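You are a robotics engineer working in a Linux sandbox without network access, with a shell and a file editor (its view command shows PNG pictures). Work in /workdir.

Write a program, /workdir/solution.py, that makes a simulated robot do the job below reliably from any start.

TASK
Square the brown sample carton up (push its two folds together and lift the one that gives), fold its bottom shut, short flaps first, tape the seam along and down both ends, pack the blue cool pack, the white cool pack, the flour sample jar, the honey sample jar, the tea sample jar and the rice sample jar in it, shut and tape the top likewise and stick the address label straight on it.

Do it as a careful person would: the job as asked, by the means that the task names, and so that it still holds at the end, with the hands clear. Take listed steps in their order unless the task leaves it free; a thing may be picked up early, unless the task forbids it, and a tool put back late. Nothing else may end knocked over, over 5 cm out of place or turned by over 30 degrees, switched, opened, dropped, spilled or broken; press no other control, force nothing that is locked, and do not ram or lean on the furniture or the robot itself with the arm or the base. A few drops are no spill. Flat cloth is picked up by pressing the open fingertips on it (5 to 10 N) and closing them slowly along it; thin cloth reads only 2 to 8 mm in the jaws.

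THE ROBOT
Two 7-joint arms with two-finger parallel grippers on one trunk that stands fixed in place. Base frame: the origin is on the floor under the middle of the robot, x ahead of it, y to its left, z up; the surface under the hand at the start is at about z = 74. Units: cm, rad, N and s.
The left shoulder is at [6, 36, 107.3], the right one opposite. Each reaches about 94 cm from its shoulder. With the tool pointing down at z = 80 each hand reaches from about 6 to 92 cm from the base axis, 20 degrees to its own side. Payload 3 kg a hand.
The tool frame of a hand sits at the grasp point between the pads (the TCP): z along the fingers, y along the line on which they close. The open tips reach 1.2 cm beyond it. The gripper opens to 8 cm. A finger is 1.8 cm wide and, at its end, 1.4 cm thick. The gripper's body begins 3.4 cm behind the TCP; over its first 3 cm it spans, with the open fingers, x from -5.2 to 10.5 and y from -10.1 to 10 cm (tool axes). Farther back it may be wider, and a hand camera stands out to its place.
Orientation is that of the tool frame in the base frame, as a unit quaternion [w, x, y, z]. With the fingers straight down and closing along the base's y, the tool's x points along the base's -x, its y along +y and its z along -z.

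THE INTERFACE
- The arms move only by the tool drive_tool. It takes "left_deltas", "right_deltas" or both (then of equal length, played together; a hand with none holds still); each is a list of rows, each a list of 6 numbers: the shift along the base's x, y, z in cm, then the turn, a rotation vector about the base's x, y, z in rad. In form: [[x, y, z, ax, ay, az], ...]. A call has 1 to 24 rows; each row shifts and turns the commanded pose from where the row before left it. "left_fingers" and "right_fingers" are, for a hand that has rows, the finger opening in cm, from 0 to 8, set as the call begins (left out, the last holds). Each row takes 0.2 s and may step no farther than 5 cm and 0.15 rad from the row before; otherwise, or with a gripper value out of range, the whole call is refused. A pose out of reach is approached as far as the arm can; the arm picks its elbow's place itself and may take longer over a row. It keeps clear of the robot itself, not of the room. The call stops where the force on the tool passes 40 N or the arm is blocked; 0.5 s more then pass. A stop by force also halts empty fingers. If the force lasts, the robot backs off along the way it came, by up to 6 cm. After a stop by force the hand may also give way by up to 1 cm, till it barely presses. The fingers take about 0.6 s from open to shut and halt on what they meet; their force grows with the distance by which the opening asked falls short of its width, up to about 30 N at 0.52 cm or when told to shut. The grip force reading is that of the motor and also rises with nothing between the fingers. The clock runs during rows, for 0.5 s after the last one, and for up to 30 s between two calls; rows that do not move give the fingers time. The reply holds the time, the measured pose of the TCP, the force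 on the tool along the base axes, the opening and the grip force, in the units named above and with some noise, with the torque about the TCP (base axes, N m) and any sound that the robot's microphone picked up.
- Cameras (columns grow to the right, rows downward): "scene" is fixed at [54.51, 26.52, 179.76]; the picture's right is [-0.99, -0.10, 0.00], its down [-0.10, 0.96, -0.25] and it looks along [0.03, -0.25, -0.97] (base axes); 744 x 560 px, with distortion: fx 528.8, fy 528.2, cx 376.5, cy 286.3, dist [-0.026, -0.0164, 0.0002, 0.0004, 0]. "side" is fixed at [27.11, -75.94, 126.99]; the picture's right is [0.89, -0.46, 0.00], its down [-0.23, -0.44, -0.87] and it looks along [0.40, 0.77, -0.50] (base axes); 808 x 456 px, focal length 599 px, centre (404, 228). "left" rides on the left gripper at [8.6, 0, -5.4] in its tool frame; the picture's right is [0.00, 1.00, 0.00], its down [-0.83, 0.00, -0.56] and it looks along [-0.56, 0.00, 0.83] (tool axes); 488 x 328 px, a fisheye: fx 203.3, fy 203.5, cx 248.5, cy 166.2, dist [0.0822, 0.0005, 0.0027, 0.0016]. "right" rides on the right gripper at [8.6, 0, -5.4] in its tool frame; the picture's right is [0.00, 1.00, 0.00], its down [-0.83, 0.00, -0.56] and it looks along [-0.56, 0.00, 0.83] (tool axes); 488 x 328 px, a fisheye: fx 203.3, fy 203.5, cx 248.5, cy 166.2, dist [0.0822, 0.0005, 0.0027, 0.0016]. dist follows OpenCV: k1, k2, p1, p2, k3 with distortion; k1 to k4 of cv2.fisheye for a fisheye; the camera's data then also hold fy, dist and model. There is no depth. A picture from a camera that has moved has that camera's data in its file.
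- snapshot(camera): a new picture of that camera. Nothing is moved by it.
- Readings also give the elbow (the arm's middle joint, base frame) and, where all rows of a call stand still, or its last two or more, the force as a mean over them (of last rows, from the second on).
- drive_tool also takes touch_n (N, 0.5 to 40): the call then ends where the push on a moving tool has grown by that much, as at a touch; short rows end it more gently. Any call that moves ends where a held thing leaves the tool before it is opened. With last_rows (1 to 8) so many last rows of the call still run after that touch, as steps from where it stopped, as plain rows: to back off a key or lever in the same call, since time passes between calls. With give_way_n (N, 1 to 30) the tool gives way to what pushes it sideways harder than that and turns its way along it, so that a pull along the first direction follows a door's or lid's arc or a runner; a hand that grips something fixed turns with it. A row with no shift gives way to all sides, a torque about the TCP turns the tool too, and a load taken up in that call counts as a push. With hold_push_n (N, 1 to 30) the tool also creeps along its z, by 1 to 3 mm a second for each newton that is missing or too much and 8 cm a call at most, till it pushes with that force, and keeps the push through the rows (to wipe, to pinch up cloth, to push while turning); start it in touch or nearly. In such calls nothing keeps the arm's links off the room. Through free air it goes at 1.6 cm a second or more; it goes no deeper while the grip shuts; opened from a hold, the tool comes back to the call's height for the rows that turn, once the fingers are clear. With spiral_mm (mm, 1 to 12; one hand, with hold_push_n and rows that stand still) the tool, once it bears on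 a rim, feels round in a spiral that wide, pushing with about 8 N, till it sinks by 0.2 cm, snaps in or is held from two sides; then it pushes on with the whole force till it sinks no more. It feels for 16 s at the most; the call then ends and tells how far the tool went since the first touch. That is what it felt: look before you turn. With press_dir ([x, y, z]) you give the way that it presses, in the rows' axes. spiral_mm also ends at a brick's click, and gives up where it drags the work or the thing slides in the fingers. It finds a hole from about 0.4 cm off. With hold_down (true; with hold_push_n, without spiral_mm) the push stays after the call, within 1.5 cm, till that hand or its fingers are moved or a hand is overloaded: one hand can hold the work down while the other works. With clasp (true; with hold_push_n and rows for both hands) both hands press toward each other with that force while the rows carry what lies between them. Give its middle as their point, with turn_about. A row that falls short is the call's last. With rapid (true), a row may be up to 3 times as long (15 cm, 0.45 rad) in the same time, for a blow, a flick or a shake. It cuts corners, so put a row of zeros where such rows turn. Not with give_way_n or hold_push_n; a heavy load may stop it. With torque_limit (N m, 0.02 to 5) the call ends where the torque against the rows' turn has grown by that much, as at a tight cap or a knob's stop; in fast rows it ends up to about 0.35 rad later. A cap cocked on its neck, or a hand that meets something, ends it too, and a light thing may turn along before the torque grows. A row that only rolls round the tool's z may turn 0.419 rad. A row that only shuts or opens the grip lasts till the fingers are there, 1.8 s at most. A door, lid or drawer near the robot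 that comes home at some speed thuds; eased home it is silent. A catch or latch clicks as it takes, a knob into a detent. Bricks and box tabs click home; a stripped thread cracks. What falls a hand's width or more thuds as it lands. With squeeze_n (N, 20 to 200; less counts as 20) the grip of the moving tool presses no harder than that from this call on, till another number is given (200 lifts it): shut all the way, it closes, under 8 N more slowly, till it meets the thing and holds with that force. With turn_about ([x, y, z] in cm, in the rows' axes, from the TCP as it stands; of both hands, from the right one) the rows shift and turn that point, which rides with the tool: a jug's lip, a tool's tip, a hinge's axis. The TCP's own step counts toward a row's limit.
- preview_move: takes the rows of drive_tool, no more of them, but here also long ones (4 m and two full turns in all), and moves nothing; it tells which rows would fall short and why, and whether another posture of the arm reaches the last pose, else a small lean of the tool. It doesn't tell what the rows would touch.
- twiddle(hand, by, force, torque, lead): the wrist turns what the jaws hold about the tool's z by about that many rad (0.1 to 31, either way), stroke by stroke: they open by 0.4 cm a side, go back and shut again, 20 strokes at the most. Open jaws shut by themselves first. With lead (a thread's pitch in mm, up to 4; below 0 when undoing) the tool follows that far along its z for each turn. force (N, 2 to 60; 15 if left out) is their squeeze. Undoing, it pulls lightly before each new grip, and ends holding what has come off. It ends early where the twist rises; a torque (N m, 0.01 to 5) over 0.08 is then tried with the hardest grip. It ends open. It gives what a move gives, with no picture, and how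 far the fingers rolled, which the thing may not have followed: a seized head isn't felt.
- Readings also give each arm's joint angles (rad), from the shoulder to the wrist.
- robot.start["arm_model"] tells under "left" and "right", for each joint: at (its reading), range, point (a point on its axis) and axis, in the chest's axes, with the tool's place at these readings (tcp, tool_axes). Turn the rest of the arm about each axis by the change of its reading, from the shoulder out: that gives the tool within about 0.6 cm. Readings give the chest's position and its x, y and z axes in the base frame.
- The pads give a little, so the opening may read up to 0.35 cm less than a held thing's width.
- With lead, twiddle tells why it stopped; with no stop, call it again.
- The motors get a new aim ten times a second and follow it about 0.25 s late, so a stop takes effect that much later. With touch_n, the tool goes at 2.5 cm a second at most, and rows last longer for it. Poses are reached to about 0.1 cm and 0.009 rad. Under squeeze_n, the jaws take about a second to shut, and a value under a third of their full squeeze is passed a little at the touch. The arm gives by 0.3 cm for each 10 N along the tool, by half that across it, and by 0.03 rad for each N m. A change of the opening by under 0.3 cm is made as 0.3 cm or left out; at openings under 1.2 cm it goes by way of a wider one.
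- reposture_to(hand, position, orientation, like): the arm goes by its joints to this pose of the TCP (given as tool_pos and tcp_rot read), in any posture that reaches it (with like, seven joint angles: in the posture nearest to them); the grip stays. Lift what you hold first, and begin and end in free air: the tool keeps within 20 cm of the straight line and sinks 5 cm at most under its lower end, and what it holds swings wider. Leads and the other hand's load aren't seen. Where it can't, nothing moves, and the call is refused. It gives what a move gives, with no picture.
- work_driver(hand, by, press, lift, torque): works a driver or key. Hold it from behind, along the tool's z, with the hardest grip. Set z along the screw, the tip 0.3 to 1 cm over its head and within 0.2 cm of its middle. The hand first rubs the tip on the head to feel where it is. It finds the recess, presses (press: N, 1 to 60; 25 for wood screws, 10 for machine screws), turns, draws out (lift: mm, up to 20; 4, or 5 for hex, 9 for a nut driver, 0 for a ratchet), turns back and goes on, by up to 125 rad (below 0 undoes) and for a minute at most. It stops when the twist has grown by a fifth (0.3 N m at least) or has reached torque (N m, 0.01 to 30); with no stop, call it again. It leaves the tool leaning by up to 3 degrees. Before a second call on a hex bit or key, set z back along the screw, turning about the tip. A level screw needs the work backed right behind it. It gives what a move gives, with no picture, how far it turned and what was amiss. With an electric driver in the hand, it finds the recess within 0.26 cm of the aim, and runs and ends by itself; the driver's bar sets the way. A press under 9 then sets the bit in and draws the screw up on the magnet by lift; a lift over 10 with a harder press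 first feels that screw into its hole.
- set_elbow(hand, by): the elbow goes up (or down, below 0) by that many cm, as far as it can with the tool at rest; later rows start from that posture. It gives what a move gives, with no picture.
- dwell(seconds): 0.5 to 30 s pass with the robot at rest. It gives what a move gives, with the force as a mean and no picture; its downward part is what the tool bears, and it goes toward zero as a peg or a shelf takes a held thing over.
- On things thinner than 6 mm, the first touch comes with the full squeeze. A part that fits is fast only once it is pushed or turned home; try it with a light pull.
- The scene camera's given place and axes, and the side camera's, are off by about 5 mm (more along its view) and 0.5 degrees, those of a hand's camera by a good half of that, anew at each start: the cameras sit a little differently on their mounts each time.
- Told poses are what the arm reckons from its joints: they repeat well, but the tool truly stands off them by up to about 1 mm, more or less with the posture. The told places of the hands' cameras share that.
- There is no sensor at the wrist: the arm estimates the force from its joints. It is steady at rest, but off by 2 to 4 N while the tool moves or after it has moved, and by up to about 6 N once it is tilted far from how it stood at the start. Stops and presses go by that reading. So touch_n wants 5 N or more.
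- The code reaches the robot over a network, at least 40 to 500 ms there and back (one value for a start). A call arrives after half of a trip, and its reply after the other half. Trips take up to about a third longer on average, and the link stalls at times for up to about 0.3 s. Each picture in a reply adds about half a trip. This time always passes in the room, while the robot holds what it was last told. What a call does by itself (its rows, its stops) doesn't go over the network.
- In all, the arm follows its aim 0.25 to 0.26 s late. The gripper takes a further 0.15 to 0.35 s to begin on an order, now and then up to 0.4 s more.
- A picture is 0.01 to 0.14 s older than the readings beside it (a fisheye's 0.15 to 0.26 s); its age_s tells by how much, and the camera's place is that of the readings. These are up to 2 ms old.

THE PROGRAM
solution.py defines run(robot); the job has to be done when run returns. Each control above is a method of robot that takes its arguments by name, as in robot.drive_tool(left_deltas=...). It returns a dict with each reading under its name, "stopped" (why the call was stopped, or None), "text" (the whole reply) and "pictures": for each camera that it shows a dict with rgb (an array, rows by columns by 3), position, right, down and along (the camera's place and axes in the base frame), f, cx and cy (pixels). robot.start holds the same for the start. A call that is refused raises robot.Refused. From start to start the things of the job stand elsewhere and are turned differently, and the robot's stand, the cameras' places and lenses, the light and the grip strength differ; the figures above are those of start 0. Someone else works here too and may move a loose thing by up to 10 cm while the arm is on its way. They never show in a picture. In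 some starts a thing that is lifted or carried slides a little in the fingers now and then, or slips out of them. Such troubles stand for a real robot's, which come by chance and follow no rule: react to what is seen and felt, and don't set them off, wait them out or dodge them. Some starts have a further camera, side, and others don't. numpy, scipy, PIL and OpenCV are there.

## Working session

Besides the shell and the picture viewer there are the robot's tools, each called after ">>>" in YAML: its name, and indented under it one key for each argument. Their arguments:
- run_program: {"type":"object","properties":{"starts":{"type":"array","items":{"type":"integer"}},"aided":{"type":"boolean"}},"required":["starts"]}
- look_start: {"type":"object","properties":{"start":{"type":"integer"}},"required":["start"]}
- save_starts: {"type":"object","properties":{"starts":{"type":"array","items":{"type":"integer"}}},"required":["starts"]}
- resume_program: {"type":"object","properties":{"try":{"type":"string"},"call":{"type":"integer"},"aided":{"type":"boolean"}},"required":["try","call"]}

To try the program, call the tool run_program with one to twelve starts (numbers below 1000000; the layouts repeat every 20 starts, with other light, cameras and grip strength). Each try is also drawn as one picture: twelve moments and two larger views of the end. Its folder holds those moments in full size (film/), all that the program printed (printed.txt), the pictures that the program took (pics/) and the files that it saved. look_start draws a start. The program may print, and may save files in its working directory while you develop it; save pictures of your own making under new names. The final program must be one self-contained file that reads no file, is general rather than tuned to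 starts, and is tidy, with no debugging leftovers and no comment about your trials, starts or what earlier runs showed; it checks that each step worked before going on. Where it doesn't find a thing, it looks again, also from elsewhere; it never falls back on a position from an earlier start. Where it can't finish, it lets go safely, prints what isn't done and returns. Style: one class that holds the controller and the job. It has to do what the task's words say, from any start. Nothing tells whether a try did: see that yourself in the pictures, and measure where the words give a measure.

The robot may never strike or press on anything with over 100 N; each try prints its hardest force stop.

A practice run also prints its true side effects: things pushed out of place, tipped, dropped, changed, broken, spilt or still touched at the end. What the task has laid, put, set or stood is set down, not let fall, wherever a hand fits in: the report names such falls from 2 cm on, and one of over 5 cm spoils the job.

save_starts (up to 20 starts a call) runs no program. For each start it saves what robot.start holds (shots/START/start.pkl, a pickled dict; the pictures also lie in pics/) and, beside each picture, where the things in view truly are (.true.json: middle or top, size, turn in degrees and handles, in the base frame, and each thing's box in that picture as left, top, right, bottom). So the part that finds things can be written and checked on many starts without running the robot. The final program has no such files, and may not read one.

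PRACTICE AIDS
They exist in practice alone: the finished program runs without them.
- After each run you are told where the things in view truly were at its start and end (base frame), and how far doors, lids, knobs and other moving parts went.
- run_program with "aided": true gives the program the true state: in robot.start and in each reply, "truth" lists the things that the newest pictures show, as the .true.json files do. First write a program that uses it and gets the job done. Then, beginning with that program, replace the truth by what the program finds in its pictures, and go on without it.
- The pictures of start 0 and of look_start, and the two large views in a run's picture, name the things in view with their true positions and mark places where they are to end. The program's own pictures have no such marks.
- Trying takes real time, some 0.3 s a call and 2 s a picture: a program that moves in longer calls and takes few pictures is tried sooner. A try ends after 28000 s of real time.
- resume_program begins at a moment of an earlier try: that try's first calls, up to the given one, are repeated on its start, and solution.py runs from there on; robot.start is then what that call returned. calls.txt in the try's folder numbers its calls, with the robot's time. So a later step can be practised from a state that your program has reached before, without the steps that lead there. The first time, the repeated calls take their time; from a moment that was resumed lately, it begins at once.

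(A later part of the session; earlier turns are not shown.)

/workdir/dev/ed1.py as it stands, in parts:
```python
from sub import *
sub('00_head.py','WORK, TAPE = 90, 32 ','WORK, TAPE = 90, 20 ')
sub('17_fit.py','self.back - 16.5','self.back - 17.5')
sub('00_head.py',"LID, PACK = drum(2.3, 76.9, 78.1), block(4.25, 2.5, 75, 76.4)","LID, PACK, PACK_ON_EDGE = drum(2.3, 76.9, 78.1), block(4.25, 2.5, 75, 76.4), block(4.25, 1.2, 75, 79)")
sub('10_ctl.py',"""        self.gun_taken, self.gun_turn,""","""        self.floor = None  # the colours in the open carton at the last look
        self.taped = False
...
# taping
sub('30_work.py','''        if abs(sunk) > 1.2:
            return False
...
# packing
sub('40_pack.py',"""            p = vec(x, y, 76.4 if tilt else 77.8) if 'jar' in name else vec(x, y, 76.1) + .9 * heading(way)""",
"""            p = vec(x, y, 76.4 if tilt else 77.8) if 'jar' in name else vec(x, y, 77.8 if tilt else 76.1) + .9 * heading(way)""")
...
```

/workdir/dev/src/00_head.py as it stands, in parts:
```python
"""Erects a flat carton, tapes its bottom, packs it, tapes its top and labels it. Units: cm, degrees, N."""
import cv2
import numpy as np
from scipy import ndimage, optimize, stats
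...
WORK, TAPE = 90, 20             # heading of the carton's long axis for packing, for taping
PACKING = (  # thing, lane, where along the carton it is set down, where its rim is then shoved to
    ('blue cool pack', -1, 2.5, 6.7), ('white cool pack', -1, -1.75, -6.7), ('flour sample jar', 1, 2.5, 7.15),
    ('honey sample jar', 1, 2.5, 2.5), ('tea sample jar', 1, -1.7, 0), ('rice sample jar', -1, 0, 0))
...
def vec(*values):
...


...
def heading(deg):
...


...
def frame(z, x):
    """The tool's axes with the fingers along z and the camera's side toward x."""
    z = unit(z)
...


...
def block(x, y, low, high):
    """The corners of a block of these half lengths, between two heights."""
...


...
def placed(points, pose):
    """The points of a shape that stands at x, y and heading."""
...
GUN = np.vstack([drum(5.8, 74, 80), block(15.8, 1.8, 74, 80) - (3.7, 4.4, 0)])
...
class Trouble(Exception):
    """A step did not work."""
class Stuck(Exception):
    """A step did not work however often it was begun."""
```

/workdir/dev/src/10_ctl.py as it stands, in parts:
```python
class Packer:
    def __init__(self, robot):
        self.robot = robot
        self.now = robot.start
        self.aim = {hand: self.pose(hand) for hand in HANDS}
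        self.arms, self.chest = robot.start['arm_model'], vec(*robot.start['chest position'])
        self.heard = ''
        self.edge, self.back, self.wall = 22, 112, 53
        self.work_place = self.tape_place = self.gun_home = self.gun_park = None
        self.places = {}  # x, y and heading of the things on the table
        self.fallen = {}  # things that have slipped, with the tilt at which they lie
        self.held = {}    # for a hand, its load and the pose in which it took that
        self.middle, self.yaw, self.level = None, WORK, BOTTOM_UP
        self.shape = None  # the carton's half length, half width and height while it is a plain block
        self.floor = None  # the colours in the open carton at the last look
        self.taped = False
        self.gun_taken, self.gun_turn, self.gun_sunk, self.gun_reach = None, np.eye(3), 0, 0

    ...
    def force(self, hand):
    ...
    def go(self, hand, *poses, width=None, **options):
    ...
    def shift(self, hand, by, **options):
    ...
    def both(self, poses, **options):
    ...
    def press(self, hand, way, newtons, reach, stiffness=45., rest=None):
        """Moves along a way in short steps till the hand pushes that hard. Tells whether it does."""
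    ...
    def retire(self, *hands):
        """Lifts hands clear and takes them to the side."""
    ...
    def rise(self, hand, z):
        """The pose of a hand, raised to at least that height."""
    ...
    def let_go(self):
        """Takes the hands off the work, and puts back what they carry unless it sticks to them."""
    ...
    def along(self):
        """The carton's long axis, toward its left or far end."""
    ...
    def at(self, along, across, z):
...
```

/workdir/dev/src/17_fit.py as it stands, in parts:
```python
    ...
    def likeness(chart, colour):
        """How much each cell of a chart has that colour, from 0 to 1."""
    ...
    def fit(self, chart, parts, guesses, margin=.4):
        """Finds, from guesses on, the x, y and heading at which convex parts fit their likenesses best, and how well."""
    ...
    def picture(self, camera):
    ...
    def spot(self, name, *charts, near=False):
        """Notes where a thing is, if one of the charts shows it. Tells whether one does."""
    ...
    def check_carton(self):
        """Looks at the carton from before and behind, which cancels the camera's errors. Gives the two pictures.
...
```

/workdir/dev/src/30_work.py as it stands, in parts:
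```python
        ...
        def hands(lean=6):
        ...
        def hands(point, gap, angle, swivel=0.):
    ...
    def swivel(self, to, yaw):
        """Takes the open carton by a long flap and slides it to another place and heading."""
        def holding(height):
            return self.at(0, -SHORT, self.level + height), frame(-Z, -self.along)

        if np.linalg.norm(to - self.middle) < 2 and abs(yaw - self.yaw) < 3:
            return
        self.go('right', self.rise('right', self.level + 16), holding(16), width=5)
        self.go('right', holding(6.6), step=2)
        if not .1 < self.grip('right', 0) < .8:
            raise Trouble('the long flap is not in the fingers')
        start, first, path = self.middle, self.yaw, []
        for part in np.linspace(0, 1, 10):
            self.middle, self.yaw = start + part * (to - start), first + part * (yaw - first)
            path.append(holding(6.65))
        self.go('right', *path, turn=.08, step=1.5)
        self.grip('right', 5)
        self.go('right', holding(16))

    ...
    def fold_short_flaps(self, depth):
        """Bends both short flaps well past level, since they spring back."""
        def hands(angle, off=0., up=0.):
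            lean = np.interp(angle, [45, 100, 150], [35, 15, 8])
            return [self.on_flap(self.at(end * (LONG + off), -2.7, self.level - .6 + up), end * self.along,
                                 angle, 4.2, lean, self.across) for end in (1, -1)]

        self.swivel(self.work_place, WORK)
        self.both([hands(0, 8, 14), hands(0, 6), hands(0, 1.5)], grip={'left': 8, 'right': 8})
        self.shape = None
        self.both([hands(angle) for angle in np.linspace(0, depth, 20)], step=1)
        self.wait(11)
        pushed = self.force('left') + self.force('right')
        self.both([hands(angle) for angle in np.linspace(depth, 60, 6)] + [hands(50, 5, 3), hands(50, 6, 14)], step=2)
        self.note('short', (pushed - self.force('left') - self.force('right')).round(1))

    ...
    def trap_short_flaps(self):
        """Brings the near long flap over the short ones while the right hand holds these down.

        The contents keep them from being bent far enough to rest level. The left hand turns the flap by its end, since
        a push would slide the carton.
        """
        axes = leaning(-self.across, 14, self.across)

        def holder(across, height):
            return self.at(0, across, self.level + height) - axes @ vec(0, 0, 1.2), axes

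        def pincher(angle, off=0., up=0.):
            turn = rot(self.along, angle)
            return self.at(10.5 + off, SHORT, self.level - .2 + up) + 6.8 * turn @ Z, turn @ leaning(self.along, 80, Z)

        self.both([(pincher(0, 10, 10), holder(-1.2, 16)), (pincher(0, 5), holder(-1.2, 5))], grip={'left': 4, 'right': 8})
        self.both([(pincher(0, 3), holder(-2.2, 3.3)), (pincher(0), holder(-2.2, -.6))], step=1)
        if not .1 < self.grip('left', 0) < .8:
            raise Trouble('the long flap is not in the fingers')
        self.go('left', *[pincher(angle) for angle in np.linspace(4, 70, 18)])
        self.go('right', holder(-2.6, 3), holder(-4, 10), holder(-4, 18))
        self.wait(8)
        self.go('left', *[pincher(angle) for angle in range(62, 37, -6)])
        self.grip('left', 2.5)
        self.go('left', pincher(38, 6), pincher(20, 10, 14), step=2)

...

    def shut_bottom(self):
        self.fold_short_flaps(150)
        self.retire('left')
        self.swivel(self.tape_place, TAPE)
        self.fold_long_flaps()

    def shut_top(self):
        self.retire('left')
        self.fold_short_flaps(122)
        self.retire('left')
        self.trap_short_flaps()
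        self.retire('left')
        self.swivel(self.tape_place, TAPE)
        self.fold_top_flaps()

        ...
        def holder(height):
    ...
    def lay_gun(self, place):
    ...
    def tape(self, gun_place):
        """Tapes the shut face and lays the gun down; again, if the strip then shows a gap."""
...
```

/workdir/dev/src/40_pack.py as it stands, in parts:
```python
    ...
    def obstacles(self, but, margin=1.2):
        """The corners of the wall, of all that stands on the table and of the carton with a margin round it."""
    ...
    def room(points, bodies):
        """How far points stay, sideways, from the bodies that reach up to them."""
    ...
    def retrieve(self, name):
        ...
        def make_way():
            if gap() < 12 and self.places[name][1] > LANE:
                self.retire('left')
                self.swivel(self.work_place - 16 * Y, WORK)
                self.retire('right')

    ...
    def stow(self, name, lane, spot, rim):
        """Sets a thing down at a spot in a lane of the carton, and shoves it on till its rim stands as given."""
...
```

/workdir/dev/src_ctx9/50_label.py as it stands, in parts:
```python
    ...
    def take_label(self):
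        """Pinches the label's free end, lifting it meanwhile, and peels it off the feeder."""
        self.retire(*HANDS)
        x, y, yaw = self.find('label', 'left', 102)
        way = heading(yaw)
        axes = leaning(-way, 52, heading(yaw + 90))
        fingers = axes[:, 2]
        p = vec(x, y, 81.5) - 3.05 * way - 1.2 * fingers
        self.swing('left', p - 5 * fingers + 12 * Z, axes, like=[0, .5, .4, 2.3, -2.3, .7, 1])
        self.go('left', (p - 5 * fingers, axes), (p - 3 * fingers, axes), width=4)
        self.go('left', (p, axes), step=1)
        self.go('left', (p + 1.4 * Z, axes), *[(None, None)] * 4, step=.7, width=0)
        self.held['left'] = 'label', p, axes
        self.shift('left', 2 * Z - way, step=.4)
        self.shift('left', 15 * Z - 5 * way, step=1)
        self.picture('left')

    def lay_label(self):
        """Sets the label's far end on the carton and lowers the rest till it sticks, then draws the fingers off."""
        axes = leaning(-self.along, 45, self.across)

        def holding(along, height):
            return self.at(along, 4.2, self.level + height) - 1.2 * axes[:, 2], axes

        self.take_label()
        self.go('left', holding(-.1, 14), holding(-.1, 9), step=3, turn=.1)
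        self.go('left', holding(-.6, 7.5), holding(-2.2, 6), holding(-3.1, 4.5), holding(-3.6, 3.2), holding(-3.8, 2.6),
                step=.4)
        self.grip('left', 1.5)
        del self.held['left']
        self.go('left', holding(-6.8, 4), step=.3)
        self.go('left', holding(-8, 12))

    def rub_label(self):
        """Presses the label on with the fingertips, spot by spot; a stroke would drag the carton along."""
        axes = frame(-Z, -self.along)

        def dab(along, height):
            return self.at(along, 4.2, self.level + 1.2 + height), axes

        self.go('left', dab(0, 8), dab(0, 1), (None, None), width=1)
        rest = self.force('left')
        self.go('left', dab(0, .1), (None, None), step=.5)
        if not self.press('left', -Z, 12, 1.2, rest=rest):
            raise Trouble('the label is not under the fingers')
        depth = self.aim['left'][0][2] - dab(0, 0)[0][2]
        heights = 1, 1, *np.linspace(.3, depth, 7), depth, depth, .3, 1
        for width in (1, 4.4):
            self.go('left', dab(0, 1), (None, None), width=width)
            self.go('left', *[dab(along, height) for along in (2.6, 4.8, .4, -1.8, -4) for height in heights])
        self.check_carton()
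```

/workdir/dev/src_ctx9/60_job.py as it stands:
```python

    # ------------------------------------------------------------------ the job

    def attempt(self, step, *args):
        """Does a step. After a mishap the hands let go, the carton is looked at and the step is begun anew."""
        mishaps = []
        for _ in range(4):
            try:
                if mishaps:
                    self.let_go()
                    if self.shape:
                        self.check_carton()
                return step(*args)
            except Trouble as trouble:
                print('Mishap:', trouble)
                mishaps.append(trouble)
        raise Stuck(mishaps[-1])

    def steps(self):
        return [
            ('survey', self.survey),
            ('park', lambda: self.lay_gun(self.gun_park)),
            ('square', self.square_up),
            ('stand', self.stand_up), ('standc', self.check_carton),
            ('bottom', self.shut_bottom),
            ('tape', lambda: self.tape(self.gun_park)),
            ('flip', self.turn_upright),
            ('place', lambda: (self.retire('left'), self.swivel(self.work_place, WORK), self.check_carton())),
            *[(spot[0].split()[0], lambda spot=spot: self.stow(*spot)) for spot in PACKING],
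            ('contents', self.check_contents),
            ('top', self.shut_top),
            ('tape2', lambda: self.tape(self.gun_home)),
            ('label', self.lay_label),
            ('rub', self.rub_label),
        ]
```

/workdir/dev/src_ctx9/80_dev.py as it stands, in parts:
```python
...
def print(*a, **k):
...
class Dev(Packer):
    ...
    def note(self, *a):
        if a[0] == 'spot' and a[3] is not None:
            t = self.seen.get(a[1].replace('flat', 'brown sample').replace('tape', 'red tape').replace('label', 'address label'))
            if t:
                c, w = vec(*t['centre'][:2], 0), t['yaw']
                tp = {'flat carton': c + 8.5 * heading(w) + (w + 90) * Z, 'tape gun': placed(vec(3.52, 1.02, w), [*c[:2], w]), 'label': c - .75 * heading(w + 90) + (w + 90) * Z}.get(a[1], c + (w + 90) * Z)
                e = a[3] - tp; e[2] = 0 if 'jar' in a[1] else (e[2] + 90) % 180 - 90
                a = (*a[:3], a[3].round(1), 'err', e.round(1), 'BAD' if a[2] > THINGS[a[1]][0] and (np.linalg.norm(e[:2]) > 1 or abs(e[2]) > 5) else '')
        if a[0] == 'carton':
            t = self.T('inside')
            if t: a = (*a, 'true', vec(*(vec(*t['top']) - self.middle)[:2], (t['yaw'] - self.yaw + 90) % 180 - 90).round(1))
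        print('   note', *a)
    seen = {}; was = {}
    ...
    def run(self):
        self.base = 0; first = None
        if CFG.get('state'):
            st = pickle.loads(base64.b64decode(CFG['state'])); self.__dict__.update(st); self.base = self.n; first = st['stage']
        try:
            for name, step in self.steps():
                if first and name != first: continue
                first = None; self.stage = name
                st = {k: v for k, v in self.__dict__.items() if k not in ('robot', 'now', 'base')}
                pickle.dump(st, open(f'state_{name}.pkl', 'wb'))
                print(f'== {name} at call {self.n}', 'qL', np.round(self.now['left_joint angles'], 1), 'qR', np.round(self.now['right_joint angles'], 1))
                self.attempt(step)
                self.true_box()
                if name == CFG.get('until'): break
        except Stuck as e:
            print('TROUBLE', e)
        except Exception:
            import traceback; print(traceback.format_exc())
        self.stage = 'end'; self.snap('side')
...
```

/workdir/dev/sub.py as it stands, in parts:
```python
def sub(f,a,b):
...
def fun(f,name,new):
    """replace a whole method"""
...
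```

```bash
cd /workdir/dev; cat > ed2.py <<'E'
from sub import *
sub('50_label.py',"""        self.shift('left', 15 * Z - 5 * way, step=1)
        self.picture('left')
""","""        self.shift('left', 15 * Z - 5 * way, step=1)
""")
sub('50_label.py',"""        self.take_label()
        self.go('left', holding(-.1, 14)""","""        if 'left' not in self.held:
            self.take_label()
        self.go('left', holding(-.1, 14)""")
sub('50_label.py',"return self.at(along, 4.2, self.level + height) - 1.2","return self.at(along, 4, self.level + height) - 1.2")
sub('50_label.py',"""        self.go('left', holding(-8, 12))
""","""        self.go('left', holding(-8, 12))
        self.see_label()

    def see_label(self):
        \"\"\"The place of the label on the carton, and by how much it is askew.\"\"\"
        guesses = [vec(*self.at(along, across, 0)[:2], self.yaw) for along in (-3, 0, 3) for across in (0, 2, 4)]
        fits = []
        for chart in map(self.chart, self.check_carton()):
            like = (1 - np.maximum(self.likeness(chart, 'brown'), self.likeness(chart, 'orange'))) * chart['seen']
            fits.append(self.fit(chart, [(like, block(5.7, 3.8, self.level, self.level))], guesses))
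        score, (x, y, yaw) = (np.mean(values, axis=0) for values in zip(*fits))
        self.note('label', round(score, 2), vec((vec(x, y, 0) - self.middle) @ self.along, (vec(x, y, 0) - self.middle) @ self.across, yaw - self.yaw))
        if score < .35:
            raise Trouble('the label is not seen on the carton')
        self.places['label on carton'] = vec(x, y, yaw)
""")
fun('50_label.py','rub_label','''
    def rub_label(self):
        """Presses the label on with the fingertips, spot by spot; a stroke would drag the carton along."""
        axes = frame(-Z, -heading(self.label[2]))

        def dab(along, height):
            return placed(vec(along, 0, self.level + 1.2 + height), self.label), axes

        self.go('left', dab(0, 8), dab(0, 1), (None, None), width=1)
        rest = self.force('left')
        self.go('left', dab(0, .1), (None, None), step=.5)
        if not self.press('left', -Z, 12, 1.2, rest=rest):
            raise Trouble('the label is not under the fingers')
        depth = self.aim['left'][0][2] - dab(0, 0)[0][2]
        heights = 1, 1, *np.linspace(.3, depth, 7), depth, depth, .3, 1
        for width in (1, 4.4):
            self.go('left', dab(0, 1), (None, None), width=width)
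            self.go('left', *[dab(along, height) for along in (2.2, 4.4, 0, -2.2, -4.4) for height in heights])
        self.see_label()
        if abs(self.label[2] - self.yaw) > 6:
            raise Stuck('the label is askew')
''')
sub('50_label.py',"self.places['label on carton'] = vec(x, y, yaw)","self.label = vec(x, y, yaw)")
sub('50_label.py','"""The place of the label on the carton, and by how much it is askew."""','"""Notes the place and heading of the label on the carton."""')
sub('10_ctl.py',"        self.taped = False\n","        self.taped, self.label = False, None\n")
fun('30_work.py','shut_bottom','''
    def shut_bottom(self):
        self.attempt(self.fold_short_flaps, 150)
        self.attempt(self.swivel, self.tape_place, TAPE)
        self.attempt(self.fold_long_flaps)
''')
fun('30_work.py','shut_top','''
    def shut_top(self):
        self.attempt(self.fold_short_flaps, 122)
        self.attempt(self.trap_short_flaps)
        self.attempt(self.swivel, self.tape_place, TAPE)
        self.attempt(self.fold_top_flaps)
''')
sub('30_work.py',"""            return
        self.go('right', self.rise('right', self.level + 16), holding(16), width=5)""","""            return
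        if 'left' not in self.held:
            self.retire('left')
        self.go('right', self.rise('right', self.level + 16), holding(16), width=5)""")
sub('30_work.py',"""        self.swivel(self.work_place, WORK)
        self.both([hands(0, 8, 14)""","""        self.swivel(self.work_place, WORK)
        self.retire('left')
        self.both([hands(0, 8, 14)""")
sub('30_work.py',"""        self.both([(pincher(0, 10, 10), holder(-1.2, 16))""","""        self.retire('left')
        self.both([(pincher(0, 10, 10), holder(-1.2, 16))""")
sub('40_pack.py',"""                self.retire('left')
                self.swivel(self.work_place - 16""","""                self.swivel(self.work_place - 16""")
sub('40_pack.py',"""            self.retire('left')
            self.swivel(self.work_place, WORK)
            self.retire('right')
            return""","""            self.swivel(self.work_place, WORK)
            self.retire('right')
            return""")
sub('40_pack.py',"""        self.retire('left')
        self.swivel(self.work_place, WORK)
        self.check_carton()""","""        self.swivel(self.work_place, WORK)
        self.check_carton()""")
open('/workdir/dev/src/60_job.py','w').write('''
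    # ------------------------------------------------------------------ the job

    def attempt(self, step, *args):
        """Does a step. After a mishap the hands let go, the carton is looked at and the step is begun anew."""
        mishaps = []
        for _ in range(4):
            try:
                if mishaps:
                    self.let_go()
                    if self.shape:
                        self.check_carton()
                return step(*args)
            except Trouble as trouble:
                print('Mishap:', trouble)
                mishaps.append(trouble)
        raise Stuck(mishaps[-1])

    def steps(self):
        """The steps of the job in their order, each with its name."""
        return [
            ('find the things', self.survey),
            ('make room', lambda: self.lay_gun(self.gun_park)),
            ('square the carton up', self.square_up),
            ('stand it on its top', self.stand_up),
            ('check that it stands square', self.check_carton),
            ('fold the bottom shut', self.shut_bottom),
            ('tape the bottom', lambda: self.tape(self.gun_park)),
            ('turn the carton upright', self.turn_upright),
            ('set it ready for packing', self.ready_to_pack),
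            *[('pack the ' + spot[0], lambda spot=spot: self.stow(*spot)) for spot in PACKING],
            ('fold the top shut', self.shut_top),
            ('tape the top', lambda: self.tape(self.gun_home)),
            ('lay the label on', self.lay_label),
            ('press the label on straight', self.rub_label),
        ]

    def give_up(self):
        """Lets go, and puts the tape gun back if there is room for it."""
        with suppress(Stuck):
            self.attempt(self.let_go)
            if self.gun_home is not None and np.linalg.norm((self.places['tape gun'] - self.gun_home)[:2]) > 2:
                if self.room(placed(GUN, self.gun_home), self.obstacles(but='tape gun')) > 1:
                    self.attempt(self.lay_gun, self.gun_home)
                    self.attempt(self.retire, 'right')

    def run(self):
        steps = self.steps()
        try:
            while steps:
                self.attempt(steps[0][1])
                del steps[0]
            print('The carton is packed, taped and labelled.')
        except Stuck as reason:
            self.give_up()
            print(f'Given up, since {reason}. Not done:', '; '.join(name for name, _ in steps))
''')
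sub('00_head.py','import cv2\n','from contextlib import suppress\n\nimport cv2\n')
sub('80_dev.py',"            for name, step in self.steps():","            for name, (_, step) in zip('survey park square stand standc bottom tape flip place blue white flour honey tea rice top tape2 label rub'.split(), self.steps()):")
sub('80_dev.py',"            print('TROUBLE', e)\n","            print('TROUBLE', e); self.stage = 'giveup'; self.stops = 0; self.give_up()\n")
sub('80_dev.py',"a = (*a[:3], a[3].round(1), 'err'","a = (*a[:3], a[3].round(1), a[4], 'err'")
sub('80_dev.py',"""        print('   note', *a)""","""        if a[0] == 'strip':
            self.strip = getattr(self, 'strip', []) + [a[3]]
            if len(self.strip) < 12: return
            a = ('strip', np.array(self.strip)); self.strip = []
        print('   note', *a)""")
E
python3 ed2.py; ./b notruth budget=1300; grep -n "def swivel" -A22 src/30_work.py | head -30
```

```text
174:    def swivel(self, to, yaw):
175-        """Takes the open carton by a long flap and slides it to another place and heading."""
176-        def holding(height):
177-            return self.at(0, -SHORT, self.level + height), frame(-Z, -self.along)
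178-
179-        if np.linalg.norm(to - self.middle) < 2 and abs(yaw - self.yaw) < 3:
180-            return
181-        if 'left' not in self.held:
182-            self.retire('left')
183-        self.go('right', self.rise('right', self.level + 16), holding(16), width=5)
184-        self.go('right', holding(6.6), step=2)
185-        if not .1 < self.grip('right', 0) < .8:
186-            raise Trouble('the long flap is not in the fingers')
187-        start, first, path = self.middle, self.yaw, []
188-        for part in np.linspace(0, 1, 10):
189-            self.middle, self.yaw = start + part * (to - start), first + part * (yaw - first)
190-            path.append(holding(6.65))
191-        self.go('right', *path, turn=.08, step=1.5)
192-        self.grip('right', 5)
193-        self.go('right', holding(16))
194-
195-    # ------------------------------------------------------------------ folding
196-
```

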